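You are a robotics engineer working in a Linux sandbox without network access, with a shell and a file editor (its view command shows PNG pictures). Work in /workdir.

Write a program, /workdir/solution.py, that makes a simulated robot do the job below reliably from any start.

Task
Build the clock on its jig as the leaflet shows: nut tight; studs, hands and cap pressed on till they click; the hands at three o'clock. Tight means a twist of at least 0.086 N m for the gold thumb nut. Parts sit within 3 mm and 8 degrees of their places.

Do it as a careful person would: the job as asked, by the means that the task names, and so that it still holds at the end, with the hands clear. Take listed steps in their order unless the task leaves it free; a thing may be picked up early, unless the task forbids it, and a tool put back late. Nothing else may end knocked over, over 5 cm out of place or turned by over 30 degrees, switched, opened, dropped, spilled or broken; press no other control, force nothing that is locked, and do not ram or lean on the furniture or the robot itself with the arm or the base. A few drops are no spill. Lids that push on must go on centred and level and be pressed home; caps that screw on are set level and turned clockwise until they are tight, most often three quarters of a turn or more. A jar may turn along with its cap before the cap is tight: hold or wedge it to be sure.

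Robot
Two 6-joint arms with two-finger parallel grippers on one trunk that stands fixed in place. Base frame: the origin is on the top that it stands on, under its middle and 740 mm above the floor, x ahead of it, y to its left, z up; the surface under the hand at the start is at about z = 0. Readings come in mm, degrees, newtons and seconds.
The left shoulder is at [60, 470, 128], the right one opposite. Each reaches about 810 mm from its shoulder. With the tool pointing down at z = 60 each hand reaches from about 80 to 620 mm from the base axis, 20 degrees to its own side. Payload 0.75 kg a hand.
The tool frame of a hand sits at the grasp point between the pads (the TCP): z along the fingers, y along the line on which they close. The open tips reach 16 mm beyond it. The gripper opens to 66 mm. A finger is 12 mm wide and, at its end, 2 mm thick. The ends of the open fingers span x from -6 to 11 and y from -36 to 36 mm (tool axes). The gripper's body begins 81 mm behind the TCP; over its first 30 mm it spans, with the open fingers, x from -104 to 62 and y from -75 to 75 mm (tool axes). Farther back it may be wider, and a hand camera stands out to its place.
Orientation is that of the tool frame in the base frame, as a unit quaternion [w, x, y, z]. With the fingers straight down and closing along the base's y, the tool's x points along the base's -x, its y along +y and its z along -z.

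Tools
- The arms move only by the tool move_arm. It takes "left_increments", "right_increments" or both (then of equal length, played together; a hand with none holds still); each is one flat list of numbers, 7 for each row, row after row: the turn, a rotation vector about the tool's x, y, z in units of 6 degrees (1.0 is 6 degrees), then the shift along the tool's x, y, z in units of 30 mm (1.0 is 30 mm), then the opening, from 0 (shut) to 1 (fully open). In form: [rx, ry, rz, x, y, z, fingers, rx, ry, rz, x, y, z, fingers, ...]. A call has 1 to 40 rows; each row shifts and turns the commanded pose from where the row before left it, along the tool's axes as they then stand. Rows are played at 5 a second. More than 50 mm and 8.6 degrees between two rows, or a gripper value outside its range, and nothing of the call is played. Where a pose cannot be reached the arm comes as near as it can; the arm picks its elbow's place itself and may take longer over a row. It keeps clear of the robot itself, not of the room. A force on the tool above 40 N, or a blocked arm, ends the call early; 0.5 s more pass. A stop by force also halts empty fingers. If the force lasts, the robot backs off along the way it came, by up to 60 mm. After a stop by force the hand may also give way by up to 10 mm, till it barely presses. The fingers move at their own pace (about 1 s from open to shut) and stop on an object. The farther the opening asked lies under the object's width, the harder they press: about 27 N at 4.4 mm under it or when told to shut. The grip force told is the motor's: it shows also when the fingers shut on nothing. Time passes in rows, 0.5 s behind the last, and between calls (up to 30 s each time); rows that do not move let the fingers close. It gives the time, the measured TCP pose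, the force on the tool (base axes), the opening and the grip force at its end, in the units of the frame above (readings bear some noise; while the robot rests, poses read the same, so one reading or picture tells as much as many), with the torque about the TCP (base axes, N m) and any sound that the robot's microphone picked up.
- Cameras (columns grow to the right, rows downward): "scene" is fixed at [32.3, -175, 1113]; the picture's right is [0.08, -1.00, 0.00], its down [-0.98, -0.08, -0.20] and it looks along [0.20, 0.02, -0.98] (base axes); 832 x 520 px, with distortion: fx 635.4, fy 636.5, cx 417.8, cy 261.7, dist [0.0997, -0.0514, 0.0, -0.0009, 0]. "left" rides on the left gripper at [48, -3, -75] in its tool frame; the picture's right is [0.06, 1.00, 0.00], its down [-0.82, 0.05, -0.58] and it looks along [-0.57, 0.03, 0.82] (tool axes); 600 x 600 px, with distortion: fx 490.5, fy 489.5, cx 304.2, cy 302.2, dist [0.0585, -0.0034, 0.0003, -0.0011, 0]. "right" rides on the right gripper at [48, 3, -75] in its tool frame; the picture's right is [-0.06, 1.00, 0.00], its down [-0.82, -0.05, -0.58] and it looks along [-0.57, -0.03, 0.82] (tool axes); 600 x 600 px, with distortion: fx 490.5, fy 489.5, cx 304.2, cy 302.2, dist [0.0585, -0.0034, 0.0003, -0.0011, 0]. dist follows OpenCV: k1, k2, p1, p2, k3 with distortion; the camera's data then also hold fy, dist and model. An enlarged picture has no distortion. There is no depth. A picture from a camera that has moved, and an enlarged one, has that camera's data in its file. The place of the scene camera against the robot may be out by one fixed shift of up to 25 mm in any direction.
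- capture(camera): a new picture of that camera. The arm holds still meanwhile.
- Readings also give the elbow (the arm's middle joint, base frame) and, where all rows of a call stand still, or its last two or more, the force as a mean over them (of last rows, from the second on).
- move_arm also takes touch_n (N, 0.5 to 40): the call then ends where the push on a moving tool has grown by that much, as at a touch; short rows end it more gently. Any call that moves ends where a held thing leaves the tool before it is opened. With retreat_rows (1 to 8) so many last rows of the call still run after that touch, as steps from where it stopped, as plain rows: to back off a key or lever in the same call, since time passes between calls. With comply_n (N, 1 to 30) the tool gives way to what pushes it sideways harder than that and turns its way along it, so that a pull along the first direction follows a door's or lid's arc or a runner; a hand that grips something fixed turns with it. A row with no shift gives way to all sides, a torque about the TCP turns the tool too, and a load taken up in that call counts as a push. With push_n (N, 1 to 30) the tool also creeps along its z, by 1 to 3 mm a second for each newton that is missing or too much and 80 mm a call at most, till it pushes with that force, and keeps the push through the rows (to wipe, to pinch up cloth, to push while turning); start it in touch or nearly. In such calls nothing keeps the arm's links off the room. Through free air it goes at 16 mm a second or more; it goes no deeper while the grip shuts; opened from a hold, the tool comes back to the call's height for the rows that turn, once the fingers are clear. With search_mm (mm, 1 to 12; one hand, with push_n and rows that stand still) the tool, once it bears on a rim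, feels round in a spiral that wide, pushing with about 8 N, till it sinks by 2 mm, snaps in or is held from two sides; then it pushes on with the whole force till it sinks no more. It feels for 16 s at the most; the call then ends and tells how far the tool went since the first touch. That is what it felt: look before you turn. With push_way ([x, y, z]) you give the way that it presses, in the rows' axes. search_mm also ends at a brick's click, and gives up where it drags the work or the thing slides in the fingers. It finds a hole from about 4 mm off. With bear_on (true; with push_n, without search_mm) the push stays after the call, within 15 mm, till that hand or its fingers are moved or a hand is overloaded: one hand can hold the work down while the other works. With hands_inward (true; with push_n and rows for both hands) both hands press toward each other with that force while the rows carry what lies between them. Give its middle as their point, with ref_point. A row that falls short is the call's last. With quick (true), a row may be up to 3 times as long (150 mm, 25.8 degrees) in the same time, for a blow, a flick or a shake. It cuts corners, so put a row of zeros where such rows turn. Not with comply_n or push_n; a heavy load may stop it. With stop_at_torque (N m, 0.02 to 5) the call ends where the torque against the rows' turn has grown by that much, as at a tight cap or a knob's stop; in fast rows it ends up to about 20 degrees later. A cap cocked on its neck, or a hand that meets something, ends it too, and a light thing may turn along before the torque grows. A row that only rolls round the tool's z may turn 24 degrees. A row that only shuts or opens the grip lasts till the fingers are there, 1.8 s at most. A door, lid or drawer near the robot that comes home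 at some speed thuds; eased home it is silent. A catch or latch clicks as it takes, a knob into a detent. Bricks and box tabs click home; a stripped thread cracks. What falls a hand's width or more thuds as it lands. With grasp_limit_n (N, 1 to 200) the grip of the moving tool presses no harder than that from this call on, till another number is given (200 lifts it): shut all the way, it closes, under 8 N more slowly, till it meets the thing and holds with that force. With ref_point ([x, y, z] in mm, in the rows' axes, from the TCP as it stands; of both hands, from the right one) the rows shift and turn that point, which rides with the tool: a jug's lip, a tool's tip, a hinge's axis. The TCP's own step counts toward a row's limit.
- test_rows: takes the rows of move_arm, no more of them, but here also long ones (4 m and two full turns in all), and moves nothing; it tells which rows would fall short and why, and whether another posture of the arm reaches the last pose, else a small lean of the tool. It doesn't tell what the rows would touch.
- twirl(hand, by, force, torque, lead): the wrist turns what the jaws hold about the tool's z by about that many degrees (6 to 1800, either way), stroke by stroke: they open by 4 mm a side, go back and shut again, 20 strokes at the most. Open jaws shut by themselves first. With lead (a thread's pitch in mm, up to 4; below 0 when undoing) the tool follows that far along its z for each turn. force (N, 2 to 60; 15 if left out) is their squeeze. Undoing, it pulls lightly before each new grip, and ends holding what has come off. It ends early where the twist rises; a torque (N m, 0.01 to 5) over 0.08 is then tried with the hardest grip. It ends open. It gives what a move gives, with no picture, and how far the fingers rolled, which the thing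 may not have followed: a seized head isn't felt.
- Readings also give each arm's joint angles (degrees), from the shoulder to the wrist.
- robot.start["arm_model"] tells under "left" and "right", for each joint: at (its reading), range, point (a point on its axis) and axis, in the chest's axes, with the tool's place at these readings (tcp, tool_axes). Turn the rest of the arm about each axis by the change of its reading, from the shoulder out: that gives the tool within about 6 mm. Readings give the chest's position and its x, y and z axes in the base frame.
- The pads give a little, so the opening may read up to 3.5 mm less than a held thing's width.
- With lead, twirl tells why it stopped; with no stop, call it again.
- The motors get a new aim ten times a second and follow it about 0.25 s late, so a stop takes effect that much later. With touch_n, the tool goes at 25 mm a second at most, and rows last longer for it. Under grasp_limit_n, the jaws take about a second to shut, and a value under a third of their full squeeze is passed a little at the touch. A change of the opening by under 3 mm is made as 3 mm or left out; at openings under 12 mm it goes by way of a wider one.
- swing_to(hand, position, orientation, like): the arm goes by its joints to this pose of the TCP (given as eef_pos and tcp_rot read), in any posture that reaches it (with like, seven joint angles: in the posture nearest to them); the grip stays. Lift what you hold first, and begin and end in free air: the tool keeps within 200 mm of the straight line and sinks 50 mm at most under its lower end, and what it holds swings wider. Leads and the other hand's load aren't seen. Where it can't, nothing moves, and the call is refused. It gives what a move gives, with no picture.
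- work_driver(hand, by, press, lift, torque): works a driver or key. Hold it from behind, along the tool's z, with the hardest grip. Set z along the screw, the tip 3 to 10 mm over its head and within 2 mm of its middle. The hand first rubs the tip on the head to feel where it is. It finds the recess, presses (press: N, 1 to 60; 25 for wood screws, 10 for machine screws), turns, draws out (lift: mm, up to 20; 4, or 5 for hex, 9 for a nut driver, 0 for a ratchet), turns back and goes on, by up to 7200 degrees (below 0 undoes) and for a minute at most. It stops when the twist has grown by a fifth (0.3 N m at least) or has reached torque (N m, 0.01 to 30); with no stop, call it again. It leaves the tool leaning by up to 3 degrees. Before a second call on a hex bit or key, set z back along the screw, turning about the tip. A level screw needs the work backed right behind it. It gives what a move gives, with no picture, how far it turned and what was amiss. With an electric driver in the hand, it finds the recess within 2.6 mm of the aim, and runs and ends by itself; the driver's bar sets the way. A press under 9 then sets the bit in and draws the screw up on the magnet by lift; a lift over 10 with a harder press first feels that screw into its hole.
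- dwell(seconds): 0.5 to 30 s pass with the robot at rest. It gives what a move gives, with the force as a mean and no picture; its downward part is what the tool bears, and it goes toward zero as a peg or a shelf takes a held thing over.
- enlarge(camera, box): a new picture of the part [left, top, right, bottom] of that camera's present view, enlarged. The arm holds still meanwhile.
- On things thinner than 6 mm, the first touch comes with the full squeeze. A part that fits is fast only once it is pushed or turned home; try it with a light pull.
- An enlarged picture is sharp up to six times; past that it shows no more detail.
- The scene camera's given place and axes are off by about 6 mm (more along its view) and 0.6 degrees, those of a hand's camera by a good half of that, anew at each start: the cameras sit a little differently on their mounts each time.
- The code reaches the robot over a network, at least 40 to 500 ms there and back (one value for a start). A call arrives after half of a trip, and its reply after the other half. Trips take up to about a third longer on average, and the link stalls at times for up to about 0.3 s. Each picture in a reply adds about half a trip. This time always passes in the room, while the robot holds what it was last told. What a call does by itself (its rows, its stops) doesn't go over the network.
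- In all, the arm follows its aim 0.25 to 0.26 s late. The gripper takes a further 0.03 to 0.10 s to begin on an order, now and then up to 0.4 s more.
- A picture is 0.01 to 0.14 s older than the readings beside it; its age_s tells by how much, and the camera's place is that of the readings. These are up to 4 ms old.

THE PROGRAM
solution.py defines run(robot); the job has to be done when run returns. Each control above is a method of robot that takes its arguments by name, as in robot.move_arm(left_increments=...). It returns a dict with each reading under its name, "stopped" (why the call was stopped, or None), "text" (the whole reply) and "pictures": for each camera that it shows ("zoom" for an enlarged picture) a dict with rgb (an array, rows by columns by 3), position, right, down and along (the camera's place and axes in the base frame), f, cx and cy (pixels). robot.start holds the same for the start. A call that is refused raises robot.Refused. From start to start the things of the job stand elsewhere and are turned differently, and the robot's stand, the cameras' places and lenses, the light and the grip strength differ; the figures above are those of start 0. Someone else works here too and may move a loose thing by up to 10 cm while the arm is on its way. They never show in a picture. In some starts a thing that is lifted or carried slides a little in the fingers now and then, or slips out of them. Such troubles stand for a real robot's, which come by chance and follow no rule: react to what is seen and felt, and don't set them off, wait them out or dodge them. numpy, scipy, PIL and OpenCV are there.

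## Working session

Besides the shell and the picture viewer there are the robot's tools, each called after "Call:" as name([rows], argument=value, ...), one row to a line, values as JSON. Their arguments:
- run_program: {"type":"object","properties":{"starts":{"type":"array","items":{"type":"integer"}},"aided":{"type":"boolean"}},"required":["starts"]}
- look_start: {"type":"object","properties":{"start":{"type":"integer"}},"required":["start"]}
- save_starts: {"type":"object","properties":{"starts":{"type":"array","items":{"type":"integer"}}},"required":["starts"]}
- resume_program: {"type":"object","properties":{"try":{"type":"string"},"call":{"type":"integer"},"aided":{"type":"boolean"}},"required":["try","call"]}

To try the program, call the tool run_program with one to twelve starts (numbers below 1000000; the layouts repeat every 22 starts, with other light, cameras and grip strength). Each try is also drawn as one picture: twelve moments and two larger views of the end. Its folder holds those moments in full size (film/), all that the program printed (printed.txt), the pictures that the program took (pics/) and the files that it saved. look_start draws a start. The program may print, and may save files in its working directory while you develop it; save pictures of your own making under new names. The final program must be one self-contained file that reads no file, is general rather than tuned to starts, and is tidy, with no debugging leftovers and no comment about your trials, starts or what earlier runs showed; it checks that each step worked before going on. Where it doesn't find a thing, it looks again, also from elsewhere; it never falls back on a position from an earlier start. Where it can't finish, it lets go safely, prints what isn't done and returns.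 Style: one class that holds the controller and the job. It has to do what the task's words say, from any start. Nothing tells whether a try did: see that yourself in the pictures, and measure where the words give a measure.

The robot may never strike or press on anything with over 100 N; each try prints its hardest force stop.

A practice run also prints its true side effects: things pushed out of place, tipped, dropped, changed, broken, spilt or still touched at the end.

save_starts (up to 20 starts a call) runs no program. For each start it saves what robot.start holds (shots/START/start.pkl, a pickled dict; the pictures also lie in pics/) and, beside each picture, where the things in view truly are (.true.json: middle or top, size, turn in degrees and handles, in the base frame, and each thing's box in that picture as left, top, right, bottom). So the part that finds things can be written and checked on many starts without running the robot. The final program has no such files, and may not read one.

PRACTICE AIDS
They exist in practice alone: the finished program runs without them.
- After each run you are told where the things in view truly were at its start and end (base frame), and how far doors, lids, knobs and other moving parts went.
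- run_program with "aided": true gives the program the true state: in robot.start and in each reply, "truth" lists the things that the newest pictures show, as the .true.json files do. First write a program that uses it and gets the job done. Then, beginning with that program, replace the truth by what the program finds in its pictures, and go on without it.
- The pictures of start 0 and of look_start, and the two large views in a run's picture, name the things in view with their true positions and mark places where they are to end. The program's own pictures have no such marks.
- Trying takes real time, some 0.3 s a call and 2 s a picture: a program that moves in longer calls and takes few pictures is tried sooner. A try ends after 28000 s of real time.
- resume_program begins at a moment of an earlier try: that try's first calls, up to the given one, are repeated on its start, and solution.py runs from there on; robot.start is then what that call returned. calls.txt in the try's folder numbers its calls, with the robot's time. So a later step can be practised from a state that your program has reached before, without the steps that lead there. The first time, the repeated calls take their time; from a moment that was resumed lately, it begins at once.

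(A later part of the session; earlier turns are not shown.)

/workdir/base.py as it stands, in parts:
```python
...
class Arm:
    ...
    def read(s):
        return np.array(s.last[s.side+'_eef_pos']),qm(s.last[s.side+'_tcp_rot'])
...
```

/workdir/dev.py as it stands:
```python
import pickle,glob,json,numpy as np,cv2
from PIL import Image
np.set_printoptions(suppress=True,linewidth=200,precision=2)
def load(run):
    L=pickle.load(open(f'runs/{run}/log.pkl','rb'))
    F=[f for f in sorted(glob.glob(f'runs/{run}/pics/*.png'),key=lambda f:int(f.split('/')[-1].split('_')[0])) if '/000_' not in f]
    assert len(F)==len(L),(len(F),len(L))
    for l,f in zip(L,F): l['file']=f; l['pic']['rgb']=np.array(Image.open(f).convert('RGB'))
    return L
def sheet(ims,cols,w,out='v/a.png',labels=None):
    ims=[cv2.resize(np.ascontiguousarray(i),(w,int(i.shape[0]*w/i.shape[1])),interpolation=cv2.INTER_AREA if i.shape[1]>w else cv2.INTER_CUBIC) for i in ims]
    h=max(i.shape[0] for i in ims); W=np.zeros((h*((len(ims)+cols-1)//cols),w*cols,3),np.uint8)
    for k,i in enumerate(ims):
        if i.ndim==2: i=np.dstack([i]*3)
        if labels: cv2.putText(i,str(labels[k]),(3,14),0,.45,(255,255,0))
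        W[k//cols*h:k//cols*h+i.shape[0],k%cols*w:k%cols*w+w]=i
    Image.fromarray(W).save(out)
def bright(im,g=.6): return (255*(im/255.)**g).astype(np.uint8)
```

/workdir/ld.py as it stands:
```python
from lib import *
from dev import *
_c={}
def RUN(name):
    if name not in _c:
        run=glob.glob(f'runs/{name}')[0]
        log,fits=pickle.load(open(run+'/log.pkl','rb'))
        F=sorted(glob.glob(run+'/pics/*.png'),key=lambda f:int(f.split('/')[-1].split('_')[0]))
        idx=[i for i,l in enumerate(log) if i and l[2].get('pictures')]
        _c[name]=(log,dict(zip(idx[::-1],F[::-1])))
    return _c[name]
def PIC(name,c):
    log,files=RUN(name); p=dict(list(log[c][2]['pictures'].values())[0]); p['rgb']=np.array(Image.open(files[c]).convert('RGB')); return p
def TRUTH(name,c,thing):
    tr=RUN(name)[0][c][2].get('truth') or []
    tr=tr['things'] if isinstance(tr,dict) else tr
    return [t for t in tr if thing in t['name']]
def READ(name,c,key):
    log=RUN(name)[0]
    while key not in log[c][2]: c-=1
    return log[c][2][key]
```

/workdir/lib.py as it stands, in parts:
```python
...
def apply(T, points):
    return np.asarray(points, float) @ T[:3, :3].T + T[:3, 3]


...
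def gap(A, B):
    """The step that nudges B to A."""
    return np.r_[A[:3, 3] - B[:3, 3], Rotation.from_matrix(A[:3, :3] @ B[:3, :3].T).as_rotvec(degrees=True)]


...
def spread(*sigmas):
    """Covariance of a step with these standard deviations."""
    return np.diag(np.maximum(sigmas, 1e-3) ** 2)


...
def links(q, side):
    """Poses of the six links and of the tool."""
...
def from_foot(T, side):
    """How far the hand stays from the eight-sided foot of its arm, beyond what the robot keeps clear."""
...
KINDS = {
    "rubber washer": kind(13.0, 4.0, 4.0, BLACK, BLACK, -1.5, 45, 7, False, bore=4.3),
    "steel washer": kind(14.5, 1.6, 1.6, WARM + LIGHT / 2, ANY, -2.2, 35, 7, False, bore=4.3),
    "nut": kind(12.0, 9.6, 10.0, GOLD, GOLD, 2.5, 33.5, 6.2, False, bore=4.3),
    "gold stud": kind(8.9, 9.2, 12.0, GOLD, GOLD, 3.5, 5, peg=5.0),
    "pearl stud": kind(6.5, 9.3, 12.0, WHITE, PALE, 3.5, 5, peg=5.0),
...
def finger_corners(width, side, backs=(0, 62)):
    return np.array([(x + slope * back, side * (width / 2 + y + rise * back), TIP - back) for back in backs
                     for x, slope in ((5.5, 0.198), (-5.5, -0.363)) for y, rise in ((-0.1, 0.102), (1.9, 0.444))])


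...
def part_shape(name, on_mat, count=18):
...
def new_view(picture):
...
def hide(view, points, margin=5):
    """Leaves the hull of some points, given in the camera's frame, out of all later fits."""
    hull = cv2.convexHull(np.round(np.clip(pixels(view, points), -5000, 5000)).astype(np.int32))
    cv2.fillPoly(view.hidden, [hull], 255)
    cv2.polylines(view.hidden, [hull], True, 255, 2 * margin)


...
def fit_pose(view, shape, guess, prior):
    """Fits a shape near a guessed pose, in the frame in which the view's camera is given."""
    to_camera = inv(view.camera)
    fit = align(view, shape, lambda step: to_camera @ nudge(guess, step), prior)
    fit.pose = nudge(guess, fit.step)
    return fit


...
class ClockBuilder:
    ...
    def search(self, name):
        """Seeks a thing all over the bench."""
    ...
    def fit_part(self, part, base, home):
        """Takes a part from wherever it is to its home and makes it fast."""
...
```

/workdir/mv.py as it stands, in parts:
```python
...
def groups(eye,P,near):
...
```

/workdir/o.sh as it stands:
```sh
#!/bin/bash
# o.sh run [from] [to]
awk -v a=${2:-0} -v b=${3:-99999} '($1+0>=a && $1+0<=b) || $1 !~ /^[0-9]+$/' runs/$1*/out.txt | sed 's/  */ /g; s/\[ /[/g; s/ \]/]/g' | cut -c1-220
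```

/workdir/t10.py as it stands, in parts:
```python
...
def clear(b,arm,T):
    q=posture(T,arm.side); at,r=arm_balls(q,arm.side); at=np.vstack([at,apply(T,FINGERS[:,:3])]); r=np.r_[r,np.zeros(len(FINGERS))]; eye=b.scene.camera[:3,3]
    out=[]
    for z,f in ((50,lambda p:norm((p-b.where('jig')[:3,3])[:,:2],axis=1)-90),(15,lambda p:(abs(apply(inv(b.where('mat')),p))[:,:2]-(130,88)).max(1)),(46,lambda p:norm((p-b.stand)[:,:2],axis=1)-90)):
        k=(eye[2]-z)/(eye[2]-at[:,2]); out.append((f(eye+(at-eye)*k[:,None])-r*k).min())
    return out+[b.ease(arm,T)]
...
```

```bash
cd /workdir && grep -E "MARK (9|10) " runs/042_start105/out.txt; python3 - <<'E'
from ld import *
import re
np.set_printoptions(suppress=True,precision=1,linewidth=250)
log,_=RUN('042_start105')
L=open('runs/042_start105/out.txt').read()
a=int(re.search(r'(\d+) MARK 9 ',L).group(1)); b=int(re.search(r'(\d+) MARK 10 ',L).group(1))
for c in range(a+8,b+3):
    n,k,r=log[c]
    if 'dev' in r:
        dv=r['dev']; who=re.search(r'\n%d \d+s (\S+)'%c,L).group(1)
        print(c,who,len(k['right_increments'])//7,'%.1f'%(r['time_s']-log[c-1][2].get('time_s',0)),gap(links(dv['q'],1)[-1],dv['command']),np.array(r['right_contact_force']),r['stopped'],[l for l in r['text'].split('\n') if not l.startswith(('left','right_','chest','time','right j'))])
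    else: print(c,n)
E
```

```text
389 MARK 9 cpu 124
416 MARK 10 cpu 128
397 take/fit_part 2 1.0 [-1.4  0.1  8.5 -0.2 -0.1 -1.2] [-0.7  1.1  4.9] None []
398 move_arm
399 take/fit_part 4 1.4 [-5.1 -1.5  3.8 -0.5  0.8 -0.9] [ 0.7  0.1 -6.6] None []
400 capture
401 travel/put 14 625.4 [ 2.3 -1.7  6.4 -0.5 -0.2 -0.8] [0.7 1.2 4.5] None []
402 capture
403 bring/lower 3 627.2 [ 2.5 -4.  -3.6 -1.6  0.6 -1. ] [ 7.9 10.2 -1.6] None []
404 capture
405 bring/lower 3 628.7 [ 4.1 -3.6  6.4 -0.8 -0.2 -1.1] [ 0.5 -0.9  3.3] None []
406 bring/lower 2 1.0 [ 2.9 -3.4  5.8 -0.6 -0.1 -1. ] [1.9 1.5 4. ] None []
407 bring/<lambda> 2 1.1 [ 1.2 -3.9  6.1 -0.6 -0.  -1. ] [-0.3  0.3  4. ] None []
408 bring/<lambda> 2 1.0 [ 2.2 -2.8  7.5 -0.6 -0.2 -0.8] [-0.5 -0.7  5.8] None []
409 bring/<lambda> 2 1.0 [ 2.4 -2.8  8.1 -0.5 -0.1 -0.9] [0.5 0.4 6.2] None []
410 bring/<lambda> 2 1.0 [ 2.  -2.1  7.  -0.4 -0.  -1. ] [1.5 0.2 5.3] None []
411 press/lower 1 0.8 [ 1.8  2.8 14.8  0.9 -0.5 -0.8] [ 0.6  2.7 14.3] None []
412 press/lower 1 0.8 [ 1.2  5.4 18.   1.3 -0.8 -1. ] [-2.7 -1.9 16.6] None ['heard: snap']
413 release/put 1 0.7 [-0.6 -3.5 -3.8 -1.3  0.8 -0.4] [-3.3 -3.4 -6.1] None []
414 move_arm
415 inspect/fit_part 4 1.4 [ 0.3 -3.3 -7.7 -2.   1.  -0.4] [ 2.2  0.8 -5.7] None []
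416 capture
417 travel/take 10 642.4 [-1.6 -0.7  9.7 -0.3 -0.  -0.9] [0.5 0.1 3.3] None []
418 capture
```

```bash
cd /workdir && cat > t22.py <<'E'
from ld import *
import re,sys
np.set_printoptions(suppress=True,precision=1,linewidth=250)
log,_=RUN(sys.argv[1])
L=open('runs/%s/out.txt'%sys.argv[1]).read()
for c in range(int(sys.argv[2]),int(sys.argv[3])):
    n,k,r=log[c]
    if 'dev' in r:
        dv=r['dev']; who=re.search(r'\n%d \d+s (\S+)'%c,L).group(1)
        print(c,who,len(k['right_increments'])//7,'%.1f'%(r['time_s']),gap(links(dv['q'],1)[-1],dv['command']),np.array(r['right_contact_force']),r['stopped'],[l for l in r['text'].split('\n') if not l.startswith(('left','right_','chest','time','right j'))], 'cmd',dv['command'][:3,3],'foot %.1f'%from_foot(dv['command'],1))
    else: print(c,n,r.get('time_s'),r.get('right_eef_pos'),r.get('stopped'))
E
python3 t22.py 042_start105 372 400
```

```text
372 take/fit_part 3 590.7 [-2.1 -1.5  3.3 -0.3  0.3 -0.3] [-0.9 -1.4  4.3] None [] cmd [ 191.5 -375.5   27.1] foot 6.9
373 move_arm 591.9 [189.8, -377.2, 29.9] None
374 take/fit_part 4 593.3 [-5.6 -3.2 -1.1 -0.5  1.  -0.1] [ 1.4  0.4 -6.8] None [] cmd [ 194.5 -374.6   55.9] foot 14.6
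375 capture None None None
376 travel/put 11 596.3 [-1.1 -1.4  1.1 -0.6  0.2 -0.4] [0.5 1.5 4.3] None [] cmd [ 235.9 -175.5   89.2] foot 157.1
377 capture None None None
378 bring/lower 3 598.2 [-1.  -1.3  1.4 -0.5  0.2 -0.2] [0.2 0.7 4.4] None [] cmd [ 235.2 -177.1   82.4] foot 155.2
379 capture None None None
380 bring/lower 2 599.6 [-1.7 -2.2  0.6 -0.6  0.1 -0.2] [-2.1 -3.2  1.9] None [] cmd [ 235.5 -176.6   79.3] foot 156.6
381 bring/lower 1 600.4 [-1.1 -1.   1.5 -0.4  0.  -0.3] [-0.3  0.3  4.8] None [] cmd [ 235.3 -177.7   76.3] foot 156.0
382 bring/<lambda> 2 601.4 [-0.8 -2.1  1.7 -0.3  0.1 -0.5] [0.1 0.2 3.9] None [] cmd [ 234.8 -177.4   73.2] foot 155.8
383 bring/<lambda> 2 602.4 [-1.5 -3.8  1.4 -0.8  0.3 -0.5] [-3.3 -5.6  3.9] None [] cmd [ 235.5 -175.7   71.6] foot 157.0
384 press/lower 1 603.2 [ 0.9  1.6  7.6  0.6 -0.4 -0.2] [ 0.2 -0.9 14.8] None [] cmd [ 233.  -181.1   65. ] foot 154.3
385 press/lower 1 604.0 [ 1.4  3.   9.4  0.9 -0.6 -0.2] [ 1.8  4.4 18.5] None ['heard: snap'] cmd [ 232.4 -182.6   62.1] foot 153.8
386 release/put 1 604.9 [-1.5 -2.9 -3.  -1.3  0.6 -0.2] [-0.5  1.  -1.7] None [] cmd [ 235.5 -176.6   76.2] foot 156.0
387 move_arm 605.9 [234.7, -179.4, 73.0] None
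388 inspect/fit_part 4 607.4 [-2.  -4.5 -9.  -1.8  1.  -0.3] [ 1.3  1.  -5.9] None [] cmd [ 237.1 -175.6  102.2] foot 156.3
389 capture None None None
390 travel/take 13 611.8 [-2.  -2.3  3.5 -0.1  0.2 -0.4] [-0.2  0.4  5.2] None [] cmd [ 197.3 -420.4   59.5] foot 12.9
391 capture None None None
392 take/fit_part 4 614.1 [-2.7 -2.   4.1 -0.4  0.2 -0.5] [-0.2 -0.4  3.8] None [] cmd [ 195.7 -420.9   42.5] foot 9.5
393 capture None None None
394 take/fit_part 4 616.1 [-3.5 -1.3  4.2 -0.2  0.1 -0.6] [-0.4  0.6  4.9] None [] cmd [ 194.8 -422.3   32.9] foot 7.1
395 take/fit_part 3 617.3 [-2.6 -0.5  6.2 -0.2  0.2 -0.8] [-0.7  1.2  4.7] None [] cmd [ 195.1 -422.6   27.6] foot 7.3
396 take/fit_part 2 618.3 [-2.  -0.2  7.4 -0.2  0.  -1. ] [-0.7  0.8  4.4] None [] cmd [ 194.3 -423.    26.3] foot 6.0
397 take/fit_part 2 619.3 [-1.4  0.1  8.5 -0.2 -0.1 -1.2] [-0.7  1.1  4.9] None [] cmd [ 193.7 -423.4   25. ] foot 4.9
398 move_arm 620.3 [191.9, -424.0, 33.1] None
399 take/fit_part 4 621.7 [-5.1 -1.5  3.8 -0.5  0.8 -0.9] [ 0.7  0.1 -6.6] None [] cmd [ 196.3 -422.1   59.1] foot 10.7
```

```bash
cd /workdir && python3 - <<'E'
from ld import *
np.set_printoptions(suppress=True,precision=1,linewidth=200)
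log,_=RUN('042_start107')
for c in (487,489,491,508,510,512):
    n,k,r=log[c]
    if 'dev' in r:
        d=r['dev']; print(c,n,'q',d['q'],'aim',d['aim'],r['right_elbow'],[l for l in r['text'].split('\n') if not l.startswith(('left','right_','chest','time'))])
import glob
for d in sorted(glob.glob('runs/042_*')):
    log,_=RUN(d[5:]); Q=np.array([r['dev']['q'] for n,k,r in log if 'dev' in r and r['dev']['side']==1]); print(d[5:],Q.min(0),Q.max(0))
E
grep -h "leant" runs/*/out.txt | sed -E 's/^[0-9]+ +//; s/up to.*//' | sort | uniq -c; grep -l leant runs/*/out.txt; ls runs/042_start107 runs/042_start107/film
```

```text
487 move_arm q [  6.9 -40.5 131.4   6.5  91.  -97.6] aim [  7.4 -40.6 131.9   6.6  90.6 -97.4] [-89.0, -488.0, 395.0] ["right joints allow a turn about the tool's z of: [270.0, -70.0]"]
489 move_arm q [  7.  -54.8 137.8   6.5 101.   14.9] aim [ 11.1 -56.5 138.1   6.7 100.8  16.3] [-149.1, -496.0, 350.1] ["right joints allow a turn about the tool's z of: [160.0, -190.0]", 'the right upper arm leant on something, up to 25 N']
491 move_arm q [  -9.2  -46.   134.6    6.4   94.1 -113.9] aim [  -8.9  -46.   134.6    6.6   93.9 -113.7] [-112.1, -442.0, 378.9] ["right joints allow a turn about the tool's z of: [290.0, -60.0]", 'the right upper arm leant on something, up to 24 N']
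508 move_arm q [  6.1 -41.5 132.    6.6  91.2 -98.1] aim [  6.9 -41.3 132.3   6.8  91.  -97.9] [-93.1, -485.9, 392.1] ["right joints allow a turn about the tool's z of: [270.0, -70.0]"]
510 move_arm q [  7.1 -54.9 137.9   6.5 100.8  14.7] aim [ 11.  -56.5 138.1   6.6 100.8  16.1] [-150.0, -496.0, 349.0] ["right joints allow a turn about the tool's z of: [160.0, -190.0]", 'the right upper arm leant on something, up to 27 N']
512 move_arm q [  -9.4  -46.1  134.6    6.3   94.  -114.1] aim [  -8.9  -46.   134.6    6.6   93.9 -113.8] [-112.0, -441.0, 379.1] ["right joints allow a turn about the tool's z of: [290.0, -60.0]", 'the right upper arm leant on something, up to 26 N']
042_start101 [  -2.5  -16.4   49.8 -100.    34.8 -165.4] [114.9  53.2 145.2   1.4 103.5 164.8]
042_start102 [  -1.1  -24.8   41.7  -39.1   33.9 -160.6] [ 90.3  40.8 152.5  10.4 105.8 169.4]
042_start104 [  -9.3  -28.7   54.3  -33.3  -81.8 -160.8] [100.3  45.5 154.3  83.8 105.2 169.4]
042_start105 [   0.1  -28.4   43.2  -35.1   44.4 -166.5] [ 94.2  44.7 153.3  10.  103.7 163.7]
042_start107 [  -9.4  -54.9   68.7  -31.1  -97.  -160.5] [102.6  33.  150.7 122.7 116.8 169.2]
042_start88 [  -4.9  -21.3   48.2  -38.  -101.5 -163.8] [102.3  51.5 150.2 119.3 102.2 166.5]
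042_start89 [  -6.6  -30.7   51.5  -35.5  -81.2 -167.6] [ 95.8  45.  155.1  79.7 105.2 161.9]
042_start92 [  -7.5  -26.7   47.1  -37.9 -100.5 -167.4] [100.   55.3 153.9 112.3 107.9 162.3]
042_start95 [   0.6  -23.6   55.2  -41.9  -82.2 -165.9] [ 98.6  39.7 157.   81.1 104.1 163.9]
042_start96 [  -1.4  -29.5   57.5  -34.9   49.2 -167.8] [ 96.2  43.6 154.6  11.3 105.9 162.4]
042_start97 [  -6.5  -23.8   52.   -33.8  -85.2 -165.6] [105.   45.1 151.4  89.  115.5 164.5]
042_start98 [   0.8  -23.6   60.5  -42.    35.4 -164.5] [ 92.2  43.8 152.1  13.1 101.8 165.8]
      4 !! move_arm None ['the right upper arm leant on something, 
      1 !! move_arm stopped in row 10 (right hand): the arm was blocked (upper arm on something outside); the commanded pose is now the measured one ['the right upper arm leant on something, 
      1 !! move_arm stopped in row 15 (right hand): the arm was blocked (upper arm on something outside); the commanded pose is now the measured one ['the right upper arm leant on something, 
      2 !! move_arm stopped in row 2 (right hand): the arm was blocked (upper arm on something outside); the commanded pose is now the measured one ['the right upper arm leant on something, 
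      3 !! move_arm stopped in row 3 (right hand): the arm was blocked (upper arm on something outside); the commanded pose is now the measured one ['the right upper arm leant on something, 
      1 !! move_arm stopped in row 5 (right hand): the arm was blocked (upper arm on something outside); the commanded pose is now the measured one ['the right upper arm leant on something, 
      1 !! move_arm stopped in row 5 (right hand): the force on the tool passed its limit at 40 N (the readings are from after the stop); the commanded pose is now the measured one ['the right upper arm leant on something, 
      1 !! move_arm stopped in row 6 (right hand): the arm was blocked (upper arm on something outside); the commanded pose is now the measured one ['the right upper arm leant on something, 
      1 !! swing_to None ['the right upper arm leant on something, 
runs/022_start0/out.txt
runs/024_start3/out.txt
runs/042_start107/out.txt
runs/042_start107:
calls.txt
film
film.png
log.pkl
out.txt
pics
printed.txt
solution.py
state_1.pkl
state_2.pkl
state_3.pkl
state_4.pkl
state_5.pkl
state_6.pkl
state_7.pkl
state_8.pkl
state_9.pkl
state_end.pkl
state_fail.pkl
state_mishap469.pkl
state_mishap475.pkl
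state_mishap496.pkl

runs/042_start107/film:
00_0s.png
01_33s.png
02_71s.png
03_98s.png
04_141s.png
05_198s.png
06_288s.png
07_397s.png
08_573s.png
09_673s.png
10_789s.png
11_891s.png
```

View /workdir/runs/042_start107/film.png

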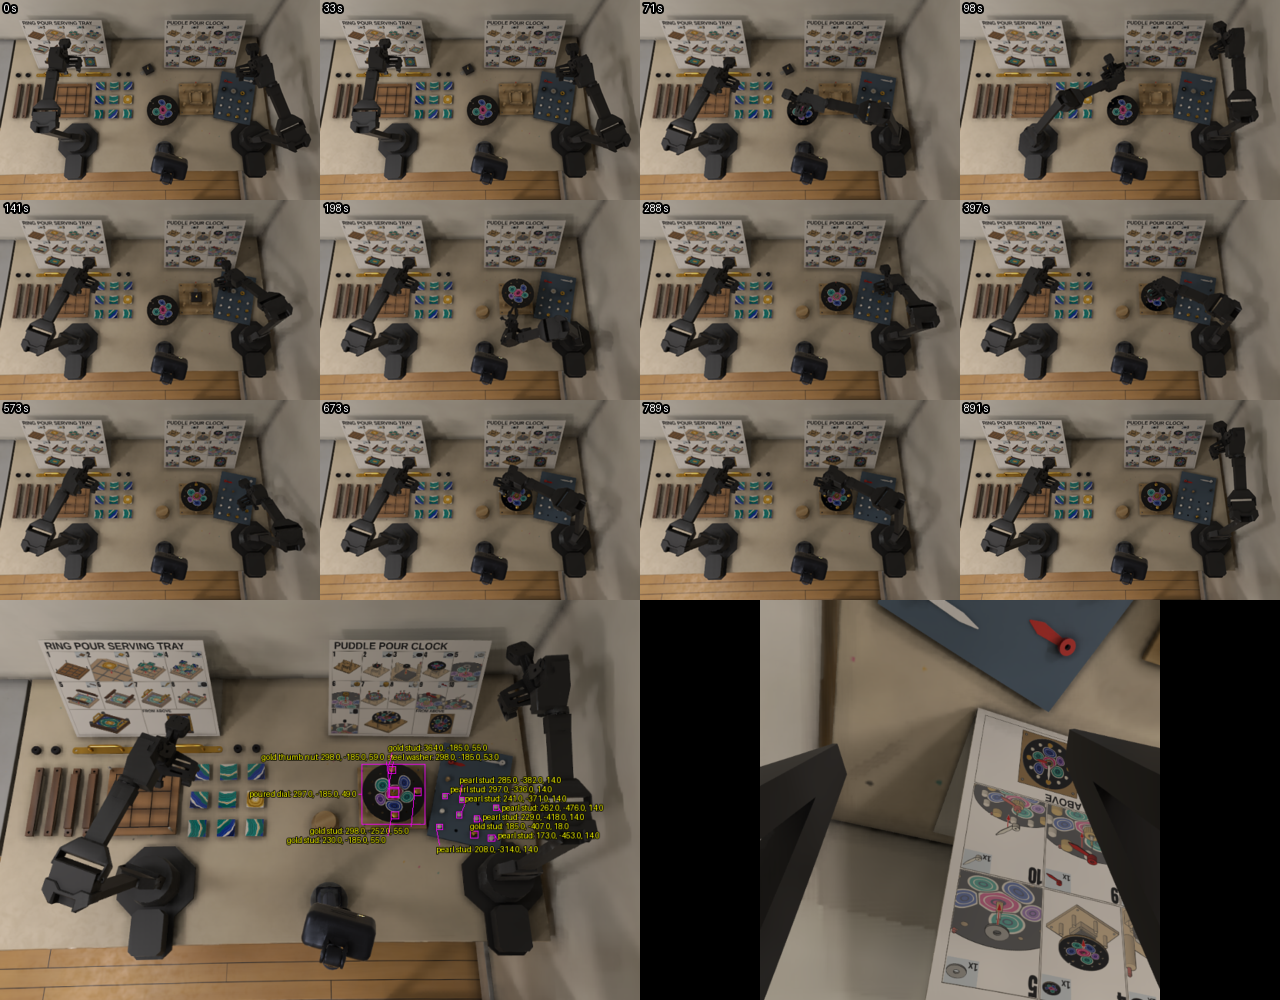

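```bash
cd /workdir && python3 - <<'E'
from ld import *
np.set_printoptions(suppress=True,precision=1,linewidth=200)
for run in ('022_start0','024_start3'):
  log,_=RUN(run)
  for c,(n,k,r) in enumerate(log):
    if 'leant' in r.get('text',''): print(run,c,n,r['right_joint angles'],r['right_elbow'])
import glob
E=[]
for d in sorted(glob.glob('runs/0[34][028]_*')):
    try: log,_=RUN(d[5:])
    except Exception as e: continue
    E+=[r['right_elbow'] for n,k,r in log if 'right_elbow' in r and 'leant' not in r['text']]
E=np.array(E)
for lo in range(-160,200,30):
    s=E[(E[:,0]>=lo)&(E[:,0]<lo+30)]
    if len(s): print(lo,len(s),s[np.argmin(s[:,1])])
E
```

```text
022_start0 25 move_arm [26.0, -34.9, 0.0, 144.9, -22.1, 68.1, 17.4] [-50.9, -524.1, 408.1]
022_start0 26 move_arm [26.0, -35.0, 0.0, 140.9, -22.6, 73.6, 29.7] [-50.9, -524.1, 408.1]
022_start0 27 move_arm [25.8, -35.2, 0.0, 137.0, -21.8, 77.6, 36.7] [-52.1, -524.0, 408.0]
024_start3 118 move_arm [94.2, -23.0, 0.0, 160.7, 75.7, -70.0, 46.5] [65.0, -532.0, 427.1]
024_start3 120 move_arm [90.4, -22.4, 0.0, 156.6, 70.6, -57.9, 41.1] [60.0, -530.0, 428.0]
024_start3 121 move_arm [90.5, -22.9, 0.0, 156.6, 71.5, -57.9, 40.1] [59.9, -531.9, 428.0]
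024_start3 122 swing_to [90.4, -22.9, 0.0, 156.6, 71.7, -57.9, 40.1] [59.9, -531.9, 428.0]
024_start3 123 move_arm [90.4, -22.9, 0.0, 152.8, 70.7, -48.3, 31.9] [59.9, -531.9, 428.0]
024_start3 124 move_arm [90.4, -22.8, 0.0, 150.6, 74.4, -47.0, 26.2] [59.9, -531.9, 428.0]
024_start3 126 move_arm [90.1, -22.8, 0.0, 148.5, 73.7, -41.5, 21.5] [60.1, -530.9, 427.9]
-100 2 [ -89. -488.  395.]
-70 2 [ -46.1 -475.9  415.1]
-40 68 [ -17.1 -510.1  421. ]
-10 484 [   6.1 -503.9  427. ]
20 2587 [  47.  -515.9  429.9]
50 1547 [  50.  -508.9  430.9]
80 2084 [ 107.1 -478.1  430. ]
110 9157 [ 138.1 -481.1  423.1]
140 7281 [ 166.9 -481.9  414. ]
170 2098 [ 183.  -483.   408.1]
```

```bash
cd /workdir && grep -H "left the tool" runs/*/out.txt | cut -c1-120; grep -il "left the tool" runs/*/calls.txt; ./o.sh 038_start55 290 300 | cut -c1-150; ./o.sh 038_start57 836 842 | cut -c1-150
```

```text
runs/038_start55/out.txt:297    !! move_arm stopped in row 5 (right hand): the held thing left the tool; the commanded p
runs/038_start57/out.txt:840    !! move_arm stopped in row 10 (right hand): the held thing left the tool; the commanded 
runs/042_start105/out.txt:730    !! move_arm stopped in row 13 (right hand): the held thing left the tool; the commanded
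290 482s roll/tighten r n5 tips [352.5 -184.5 56.5] err [-0.3 0.2 0.] 1.2 F [-6 -7 0] w 22.7
290 nut 2191 lag 0.116 felt 0.189 proof 0.03
291 483s roll/tighten r n5 tips [352.3 -184.5 56.4] err [-0.5 0.2 -0.1] 1.9 F [-2 -2 -4] w 22.7
291 nut 2201 lag 0.175 felt 0.344 proof 0.17
292 485s roll/tighten r n5 tips [350.7 -183.3 56.6] err [-2.1 1.3 0.1] 1.3 F [-2 -1 -1] w 23.1
292 nut 2211 lag 0.096 felt 0.145 proof 0.17
293 487s roll/tighten r n5 tips [350.4 -182.9 56.7] err [-2.4 1.7 0.2] 0.5 F [-3 -3 0] w 22.4
293 nut 2221 lag 0.018 felt 0.052 proof 0.09
294 488s roll/tighten r n5 tips [350.5 -176.3 58.] err [-2.5 8.1 1.5] 1.7 F [-3 2 1] w 21.8
294 nut 2261 lag 0.092 felt 0.061 proof 0.04
295 490s roll/tighten r n5 tips [351.9 -174.4 59.] err [-1.2 9.9 2.5] 2.1 F [3 5 -5] w 20.0
295 nut 2271 lag 0.057 felt 0.114 proof 0.01
296 492s roll/tighten r n5 tips [353.2 -173.2 60.7] err [-0. 11.1 4.2] 2.3 F [9 13 -2] w 17.8
296 nut 2281 lag 0.046 felt 0.038 proof 0.00
297 !! move_arm stopped in row 5 (right hand): the held thing left the tool; the commanded pose is now the measured one ['stopped in row 5 (right hand
297 494s roll/tighten r n5 tips [360.1 -174.7 65.8] err [6.7 9.4 9.2] 2.9 F [2 1 0] w 0.0
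297 nut 2321 lag 0.025 felt 0.037 proof 0.00
298 495s roll/tighten r n5 tips [358.4 -183.7 65.5] err [5.3 0.8 9.] 1.6 F [6 6 0] w 0.0
298 nut 2361 lag 0.008 felt 0.017 proof 0.00
299 497s roll/tighten r n5 tips [355.1 -183.4 61.6] err [2.1 1.2 5.1] 1.0 F [7 7 -3] w 0.0
299 nut 2401 lag 0.012 felt 0.079 proof 0.00
300 499s roll/tighten r n5 tips [355.2 -183.5 63.1] err [2.2 1.1 6.5] 0.9 F [8 8 -1] w 0.0
300 nut 2441 lag 0.025 felt 0.053 proof 0.00
836 1165s press/<lambda> r n1 tips [348.8 -184.7 100.8] err [2.2 2.2 9.3] 1.5 F [2 3 18] w 12.6
837 1166s press/<lambda> r n1 tips [348.5 -184.9 100.7] err [3. 3.1 13.5] 2.3 F [0 1 20] w 12.6
837 off [-0.2 -1.3 16.4] 8 3
838 1167s bring/lower r n1 tips [348.4 -185. 100.8] err [-0.3 -1.3 -0.6] 0.3 F [7 5 -4] w 12.6
838 MISHAP cap it doesn't go on
838 MARK mishap838 cpu 158
839 1168s travel/park l n2 tips [420. 469.2 281.2] err [-0.1 -0.8 1.2] 0.3 F [2 0 1] w 66.0
840 !! move_arm stopped in row 10 (right hand): the held thing left the tool; the commanded pose is now the measured one ['stopped in row 10 (right ha
840 Traceback (most recent call last):
 File "solution.py", line 1780, in run
 main(self); mark(self, 'end')
 ~~~~^^^^^^
 File "solution.py", line 1794, in main
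 self.build()
 ~~~~~~~~~~^^
 File "solution.py", line 1682, in build
 self.attempt(*step)
 ~~~~~~~~~~~~^^^^^^^
 File "solution.py", line 1752, in attempt
 _at(self, name, *a)
 ~~~^^^^^^^^^^^^^^^^
 File "solution.py", line 1676, in attempt
 self.take_stock()
 ~~~~~~~~~~~~~~~^^
 File "solution.py", line 1120, in take_stock
 self.park(arm)
 ~~~~~~~~~^^^^^
 File "solution.py", line 1138, in park
 self.travel(arm, self.aside(arm, ASIDES[0]))
 ~~~~~~~~~~~^^^^^^^^^^^^^^^^^^^^^^^^^^^^^^^^^
 File "solution.py", line 867, in travel
 if self.play(arm, rise + across + self.straight(arm, over, goal, across[-1], 0.5 * pace), opening, 0):
 ~~~~~~~~~^^^^^^^^^^^^^^^^^^^^^^^^^^^^^^^^^^^^^^^^^^^^^^^^^^^^^^^^^^^^^^^^^^^^^^^^^^^^^^^^^^^^^^^^^
 File "solution.py", line 1730, in g
 r = f(self, *a, **k); after(self, r, *a, **k); return r
 File "solution.py", line 784, in play
 self.check_grip(arm)
 ~~~~~~~~~~~~~~~^^^^^
 File "solution.py", line 796, in check_grip
 raise Mishap("it slipped out of the fingers")
<run_path>.Mishap: it slipped out of the fingers

840 MARK fail cpu 158
```

```bash
cd /workdir && cp -r src src_v5 && cat ed.py && cat > mkload.py <<'E'
# collects the looks at held small parts
from ld import *
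import sys,re
out=[]
for run in sys.argv[2:]:
  for d in sorted(glob.glob(f'runs/{run}*')):
    name=d[5:]; log,files=RUN(name); seq=None
    for c,(n,k,r) in enumerate(log):
        if n=='move_arm' and len(k.get('right_increments',[]))==7 and not any(k['right_increments'][:6]): seq=None
        if 'load' in r and r['load'][0] in KINDS:
            if seq is None: seq=[]; out.append(seq)
            p=PIC(name,c); v=new_view(p); 
            w,x,y,z=READ(name,c,'right_tcp_rot')
            seq.append(dict(run=name,call=c,name=r['load'][0],pose=r['load'][1],lens=r['load'][2],width=r['load'][3],R=Rotation.from_quat((x,y,z,w)).as_matrix(),file=files[c],pic={a:b for a,b in p.items() if a!='rgb'},truth=r.get('truth')))
    import ld; ld._c.clear()
pickle.dump(out,open(sys.argv[1],'wb')); print(len(out),sum(map(len,out)))
E
time python3 mkload.py loads.pkl 040 042
```

```text
def sub(f,a,b,n=1):
    f=[x for x in __import__('glob').glob('src/%s_*.py'%f)][0]; s=open(f).read(); assert s.count(a)>=1,('missing',a); assert n!=1 or s.count(a)==1,('many',a); open(f,'w').write(s.replace(a,b))
def fn(f,name,new):
    """replace a function or method (up to the next def/section at the same indent)"""
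    import re
    f=[x for x in __import__('glob').glob('src/%s_*.py'%f)][0]; s=open(f).read()
    m=re.search(r'^( *)def %s\('%name,s,re.M); assert m,name
    e=re.compile(r'^ {0,%d}\S'%len(m.group(1)),re.M).search(s,s.index('\n',m.start())); end=e.start() if e else len(s)
    tail=s[m.start():end]; tail=tail[len(tail.rstrip()):]
    open(f,'w').write(s[:m.start()]+(new.strip('\n').rstrip()+tail if new.strip() else '')+s[end:])
422 1307
real	0m39.365s
user	0m38.042s
sys	0m0.679s
```

```bash
cd /workdir && cat > t23.py <<'E'
from ld import *
import sys,collections
np.set_printoptions(suppress=True,precision=2,linewidth=200)
S=pickle.load(open('loads.pkl','rb'))
def V(e,margin):
    v=new_view({**e['pic'],'rgb':np.array(Image.open(e['file']).convert('RGB'))})
    for side in (1,-1): hide(v,apply(inv(e['lens']),finger_corners(e['width'],side)),margin)
    v.camera=e['lens']; return v
if __name__=='__main__':
  for margin in (5,2):
    R=collections.defaultdict(list)
    for seq in S:
        if KINDS[seq[0]['name']].blade: continue
        if seq[0]['name']=='pearl stud' and seq[0]['call']%3: continue
        for i,e in enumerate(seq[:2]):
            f=fit_pose(V(e,margin),part_shape(e['name'],i==0),e['pose'],spread(2,.25,3,.3,1,.3))
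            R[e['name'],i].append((f.match,len(f.at),*gap(f.pose,seq[0]['pose'])[[0,2]],np.sqrt(f.covariance[2,2])))
    for k in sorted(R):
        a=np.array(R[k]); print(margin,k,len(a),'match',np.percentile(a[:,0],[5,50]),'n',np.median(a[:,1]),'dx',np.percentile(a[:,2],[5,50,95]),'dz',np.percentile(a[:,3],[0,5,25,50,75,95,100]),'sz %.2f'%np.median(a[:,4]))
E
time python3 t23.py
```

```text
5 ('cap', 0) 23 match [0.66 0.83] n 28.0 dx [0.02 0.35 0.68] dz [-0.91 -0.83 -0.7  -0.61 -0.33  0.26  0.44] sz 0.55
5 ('cap', 1) 23 match [0.94 1.  ] n 19.0 dx [0.03 0.36 0.61] dz [-0.93 -0.86 -0.66 -0.48 -0.14  0.22  1.88] sz 0.62
5 ('gold stud', 0) 96 match [0.84 0.97] n 33.0 dx [-0.31  0.11  0.5 ] dz [-0.57 -0.44 -0.2  -0.01  0.15  0.44  0.8 ] sz 0.37
5 ('gold stud', 1) 96 match [0.7  0.85] n 32.0 dx [-0.13  0.25  0.64] dz [-1.05 -0.73 -0.45 -0.3  -0.14  0.14  4.52] sz 0.40
5 ('nut', 0) 24 match [0.84 0.92] n 24.0 dx [-0.61 -0.29 -0.06] dz [-0.03  0.2   0.43  0.6   0.84  0.96  0.96] sz 0.32
5 ('nut', 1) 24 match [0.71 0.79] n 24.0 dx [-0.78 -0.29  0.01] dz [-0.05  0.11  0.29  0.57  0.78  1.21  1.28] sz 0.37
5 ('pearl stud', 0) 63 match [0.94 1.  ] n 18.0 dx [-0.14  0.31  0.53] dz [-1.2  -0.82 -0.5  -0.29 -0.14 -0.03  0.54] sz 0.59
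5 ('pearl stud', 1) 63 match [0.78 1.  ] n 18.0 dx [-0.16  0.28  0.58] dz [-1.12 -0.83 -0.53 -0.29 -0.07  0.56  3.74] sz 0.60
5 ('rubber washer', 0) 24 match [1. 1.] n 23.0 dx [-0.62 -0.08  0.2 ] dz [-0.09 -0.05  0.11  0.41  0.62  1.29  1.63] sz 0.43
5 ('rubber washer', 1) 24 match [0.91 0.96] n 23.0 dx [-0.56 -0.03  0.31] dz [-0.1  -0.07  0.08  0.29  0.44  0.8   0.94] sz 0.44
5 ('steel washer', 0) 24 match [0.95 1.  ] n 23.0 dx [-1.21 -0.72 -0.18] dz [0.47 0.62 0.83 1.03 1.18 1.5  1.71] sz 0.50
5 ('steel washer', 1) 24 match [0.53 0.82] n 23.0 dx [-0.19  0.59  1.91] dz [-5.91 -4.69 -1.84 -0.93 -0.82  0.16  0.5 ] sz 0.56
2 ('cap', 0) 23 match [0.66 0.84] n 34.0 dx [0.06 0.36 0.67] dz [-0.99 -0.93 -0.71 -0.61 -0.31  0.21  0.48] sz 0.51
2 ('cap', 1) 23 match [0.95 1.  ] n 22.0 dx [0.06 0.37 0.63] dz [-0.96 -0.87 -0.69 -0.53 -0.2   0.21  1.49] sz 0.59
2 ('gold stud', 0) 96 match [0.82 0.96] n 36.0 dx [-0.31  0.1   0.47] dz [-0.57 -0.43 -0.15  0.02  0.14  0.5   0.87] sz 0.36
2 ('gold stud', 1) 96 match [0.7  0.86] n 36.0 dx [-0.16  0.24  0.6 ] dz [-1.   -0.71 -0.44 -0.26 -0.09  0.19  4.56] sz 0.38
2 ('nut', 0) 24 match [0.82 0.91] n 26.0 dx [-0.56 -0.27 -0.  ] dz [0.03 0.2  0.39 0.63 0.83 0.95 1.03] sz 0.31
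2 ('nut', 1) 24 match [0.69 0.77] n 26.0 dx [-0.77 -0.3   0.  ] dz [-0.1   0.05  0.3   0.58  0.8   1.14  1.35] sz 0.36
2 ('pearl stud', 0) 63 match [0.87 1.  ] n 20.0 dx [-0.15  0.28  0.53] dz [-1.2  -0.8  -0.5  -0.28 -0.16  0.12  3.77] sz 0.56
2 ('pearl stud', 1) 63 match [0.75 0.95] n 21.0 dx [-0.17  0.28  0.56] dz [-1.17 -0.84 -0.49 -0.27 -0.07  0.56  3.78] sz 0.58
2 ('rubber washer', 0) 24 match [1. 1.] n 24.0 dx [-0.61 -0.12  0.2 ] dz [-0.08 -0.    0.09  0.42  0.63  1.3   1.63] sz 0.41
2 ('rubber washer', 1) 24 match [0.91 0.96] n 24.0 dx [-0.56 -0.07  0.28] dz [-0.1  -0.03  0.1   0.35  0.45  0.86  1.01] sz 0.42
2 ('steel washer', 0) 24 match [0.96 1.  ] n 24.0 dx [-1.14 -0.71 -0.15] dz [0.47 0.5  0.82 1.02 1.19 1.52 1.67] sz 0.48
2 ('steel washer', 1) 24 match [0.58 0.83] n 24.0 dx [-0.18  0.51  1.21] dz [-4.65 -2.74 -0.96 -0.79 -0.65  0.15  0.47] sz 0.52
real	1m43.706s
user	1m35.604s
sys	0m8.107s
```

```bash
cd /workdir && python3 - <<'E'
import glob,re,collections,numpy as np
np.set_printoptions(suppress=True,precision=1,linewidth=200)
R=collections.defaultdict(list)
for f in glob.glob('runs/04[02]_*/out.txt'):
    F=0
    for l in open(f):
        m=re.match(r'(\d+) plan ([a-z ]+) \[(.*)\]',l)
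        if m: name=m.group(2); lean=float(m.group(3).split()[1])
        m=re.search(r'take/fit_part.* F \[(.*)\]',l)
        if m: F=float(m.group(1).split()[2])
        m=re.match(r'\d+ +grip \[(.*)\]',l)
        if m: R[name,lean].append([float(x) for x in m.group(1).split()]+[F])
for k in sorted(R):
    a=np.array(R[k]); print(k,len(a),'x',np.percentile(a[:,0],[0,5,50,95,100]),'z',np.percentile(a[:,2]-16,[0,5,50,95,100]),'F',np.percentile(a[:,3],[50,95,100]))
E
```

```text
('cap', 0.0) 19 x [-2.7 -2.5 -0.3  0.8  1.2] z [1.1 1.5 2.  2.6 3.5] F [4. 5. 5.]
('cap', 10.0) 3 x [-1.5 -1.4 -0.5  0.2  0.2] z [2.  2.  2.3 2.8 2.9] F [4.  4.9 5. ]
('cap', 20.0) 1 x [-1.5 -1.5 -1.5 -1.5 -1.5] z [2.1 2.1 2.1 2.1 2.1] F [4. 4. 4.]
('gold stud', 0.0) 55 x [-1.8 -1.3 -0.3  0.9  1.9] z [1.5 1.8 3.1 4.3 5.9] F [4. 6. 6.]
('gold stud', 10.0) 39 x [-2.9 -1.9 -1.2 -0.2  1.2] z [1.9 2.1 3.  3.8 6.2] F [5.  5.1 6. ]
('gold stud', 20.0) 2 x [-1.8 -1.8 -1.3 -0.8 -0.8] z [2.1 2.1 2.4 2.7 2.7] F [5. 5. 5.]
('hour hand', 0.0) 23 x [-1.3 -0.9 -0.1  0.4  1.7] z [0.7 0.8 1.6 4.1 5.3] F [4. 5. 5.]
('minute hand', 0.0) 19 x [-1.6 -1.4 -0.3  0.4  0.4] z [0.5 0.7 1.5 6.  6.6] F [4. 5. 5.]
('minute hand', 10.0) 3 x [-1.3 -1.3 -1.2 -0.3 -0.2] z [1.  1.1 1.7 2.1 2.1] F [5.  5.9 6. ]
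('minute hand', 20.0) 2 x [-1.  -1.  -0.9 -0.9 -0.8] z [1.3 1.4 1.8 2.3 2.4] F [4. 4. 4.]
('nut', 0.0) 24 x [-1.6 -1.4 -0.2  0.7  0.8] z [0.5 0.7 1.9 3.6 3.9] F [5. 5. 6.]
('pearl stud', 0.0) 143 x [-2.1 -1.3 -0.3  0.9  4.4] z [1.5 2.1 3.  4.5 6.4] F [4. 6. 6.]
('pearl stud', 10.0) 33 x [-2.9 -2.5 -1.   0.7  1.6] z [1.7 2.2 3.2 5.3 7.1] F [4. 5. 6.]
('pearl stud', 20.0) 3 x [-1.8 -1.8 -1.5 -1.2 -1.2] z [2.2 2.2 2.8 3.2 3.2] F [5. 5. 5.]
('pearl stud', 30.0) 5 x [-2.4 -2.3 -1.8 -0.8 -0.6] z [2.  2.1 2.6 3.8 3.9] F [ 5.   9.8 11. ]
('rubber washer', 0.0) 24 x [-1.6 -1.  -0.2  0.7  1. ] z [-3.3 -3.3 -2.4 -1.  -0.2] F [4. 5. 5.]
('steel washer', 0.0) 24 x [-1.3 -1.1 -0.3  1.   1.1] z [-4.3 -3.9 -3.1 -1.7 -0.5] F [4. 5. 6.]
```

```bash
cd /workdir && python3 - <<'E'
import glob,re,collections,numpy as np
from lib import KINDS
for f in sorted(glob.glob('runs/04[02]_*/out.txt')):
    T=[]
    for l in open(f):
        m=re.match(r'(\d+) plan ([a-z ]+) \[(.*)\]',l)
        if m: name=m.group(2); plan=m.group(3).split(); T=[]
        m=re.search(r'take/fit_part.*tips \[(.*)\] err \[([^\]]*)\]',l)
        if m: T.append(m.groups())
        m=re.match(r'(\d+) +grip \[(.*)\]',l)
        if m:
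            g=[float(x) for x in m.group(2).split()]
            if g[2]-16-KINDS[name].grip>1.4 or abs(g[0])>2.5: print(f[5:-8],m.group(1),name,plan,g,' '.join(T[-1][0].split()),[' '.join(t[1].split()) for t in T[1:]])
E
```

```text
040_start68 664 minute hand ['23.4', '0.', '81.5', '-14.5'] [-0.78, 0.21, 20.73] 441.6 -471.2 15.2 ['0.6 -0.5 1.', '-1.9 0.6 -0.7', '-2.1 0.7 -1.6', '-0.3 -0.7 2.']
040_start77 601 hour hand ['24.1', '0.', '54.2', '44.8'] [0.26, -0.15, 21.32] 399.8 -341.3 15.4 ['-1. -1.7 -0.8', '-0.4 -1.3 0.1', '-0.4 -1. -1.7', '-0.3 -0. 2.1']
040_start85 703 cap ['10.', '0.', '53.5', '53.5'] [-2.74, 0.38, 19.48] 347.3 -504.8 13.9 ['-1.1 -2.1 -0.1', '-1.3 -0.3 -0.6', '-2.5 1.1 -2.5', '-0.8 -1.6 0.1']
040_start86 649 minute hand ['23.4', '0.', '84.1', '-15.3'] [-1.59, 0.67, 21.96] 424.6 -487.2 16.4 ['0.8 -0.8 1.6', '-1.5 -0.7 -0.5', '-1.6 0. -2.', '0.2 -1.5 3.1']
042_start102 332 gold stud ['15.6', '0.', '27.3', '47.3'] [1.88, 1.11, 21.88] 238.8 -463.2 16.8 ['-0.5 -0.2 1.3', '-1.2 -0.3 1.', '1.6 0.2 0.6', '2. -0.2 2.3']
042_start102 579 pearl stud ['12.5', '10.', '1.3', '139.3'] [-2.68, 0.01, 18.36] 189.1 -460.3 14.7 ['-0.4 -0.8 1.3', '-0.8 0.2 0.2']
042_start105 398 gold stud ['11.1', '10.', '32.7', '-10.3'] [-2.87, 0.07, 22.21] 187.5 -424.3 18. ['-2.7 -1. 2.2', '-0.7 -0.1 3.7', '-0.8 -0.2 3.6', '-0.9 -0.3 3.5']
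042_start105 425 pearl stud ['24.4', '0.', '20.1', '72.1'] [4.44, -1.09, 22.27] 275.4 -318.8 17.3 ['-1.6 -1.4 5.4', '-0.7 -0.3 4.9', '-0.9 -1.4 3.3', '3. 1.8 2.9']
042_start105 453 pearl stud ['25.', '0.', '18.1', '50.1'] [3.47, -0.24, 22.22] 278.9 -366.8 17.3 ['-1.4 -0.5 3.3', '0.3 -0.2 3.5', '-0.7 -0.1 2.', '2.6 1.7 2.8']
042_start105 484 pearl stud ['24.9', '0.', '18.5', '46.5'] [1.04, 0.88, 22.4] 285.2 -464.8 17.4 ['-2.1 0.3 5.', '-1. 0.4 4.5', '-0.4 0.2 4.', '0.9 -0.6 2.9']
042_start105 585 pearl stud ['21.7', '10.', '20.9', '20.9'] [0.48, -1.07, 22.32] 234.7 -418.4 17.1 ['-2.7 -0.4 5.1', '-1.4 -0.5 3.4', '-0.9 -0.2 2.9', '0.2 1.7 2.6']
042_start105 650 pearl stud ['10.', '10.', '4.2', '134.2'] [-1.87, 0.16, 23.08] 191.8 -472.2 18.7 ['-3.4 1.3 5.9', '-2.8 0.7 5.9', '-1.8 0.2 4.8', '-0.8 -0.2 4.3']
042_start105 727 minute hand ['13.8', '0.', '49.7', '-44.9'] [-0.44, 1.54, 22.63] 422.3 -454.2 17.6 ['0.8 -1.2 8.7', '-1.3 -0.5 5.1', '-1.3 -0.4 4.8', '0.4 -1.4 4.4']
042_start88 626 hour hand ['23.6', '0.', '74.8', '67.5'] [1.67, 2.59, 20.24] 389.8 -308.9 13.9 ['-1.1 0.2 0.2', '-1.4 -0.8 -0.6', '0.7 0.2 0.6']
042_start89 143 steel washer ['24.3', '0.', '23.6', '51.6'] [0.98, -0.21, 15.46] 362.1 -391. 17.8 ['0.1 -0.7 0.', '-1. -0.9 0.6', '-1.4 -0.4 -1.4', '-0.3 0.4 0.1']
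042_start96 442 pearl stud ['25.', '0.', '18.1', '50.1'] [2.25, -0.03, 21.97] 309.9 -373.9 15.6 ['-0.1 0.6 0.6', '-1.6 -0.1 -0.', '-1.6 -0.8 -0.9', '0.5 0.2 1.']
042_start97 588 pearl stud ['20.4', '10.', '16.5', '134.5'] [-2.94, -0.47, 20.06] 227.9 -470.5 15.5 ['-0.9 0.2 0.5', '-0.8 0.5 0.9', '0.8 1.5 -0.2', '-0.4 1. 1.']
```

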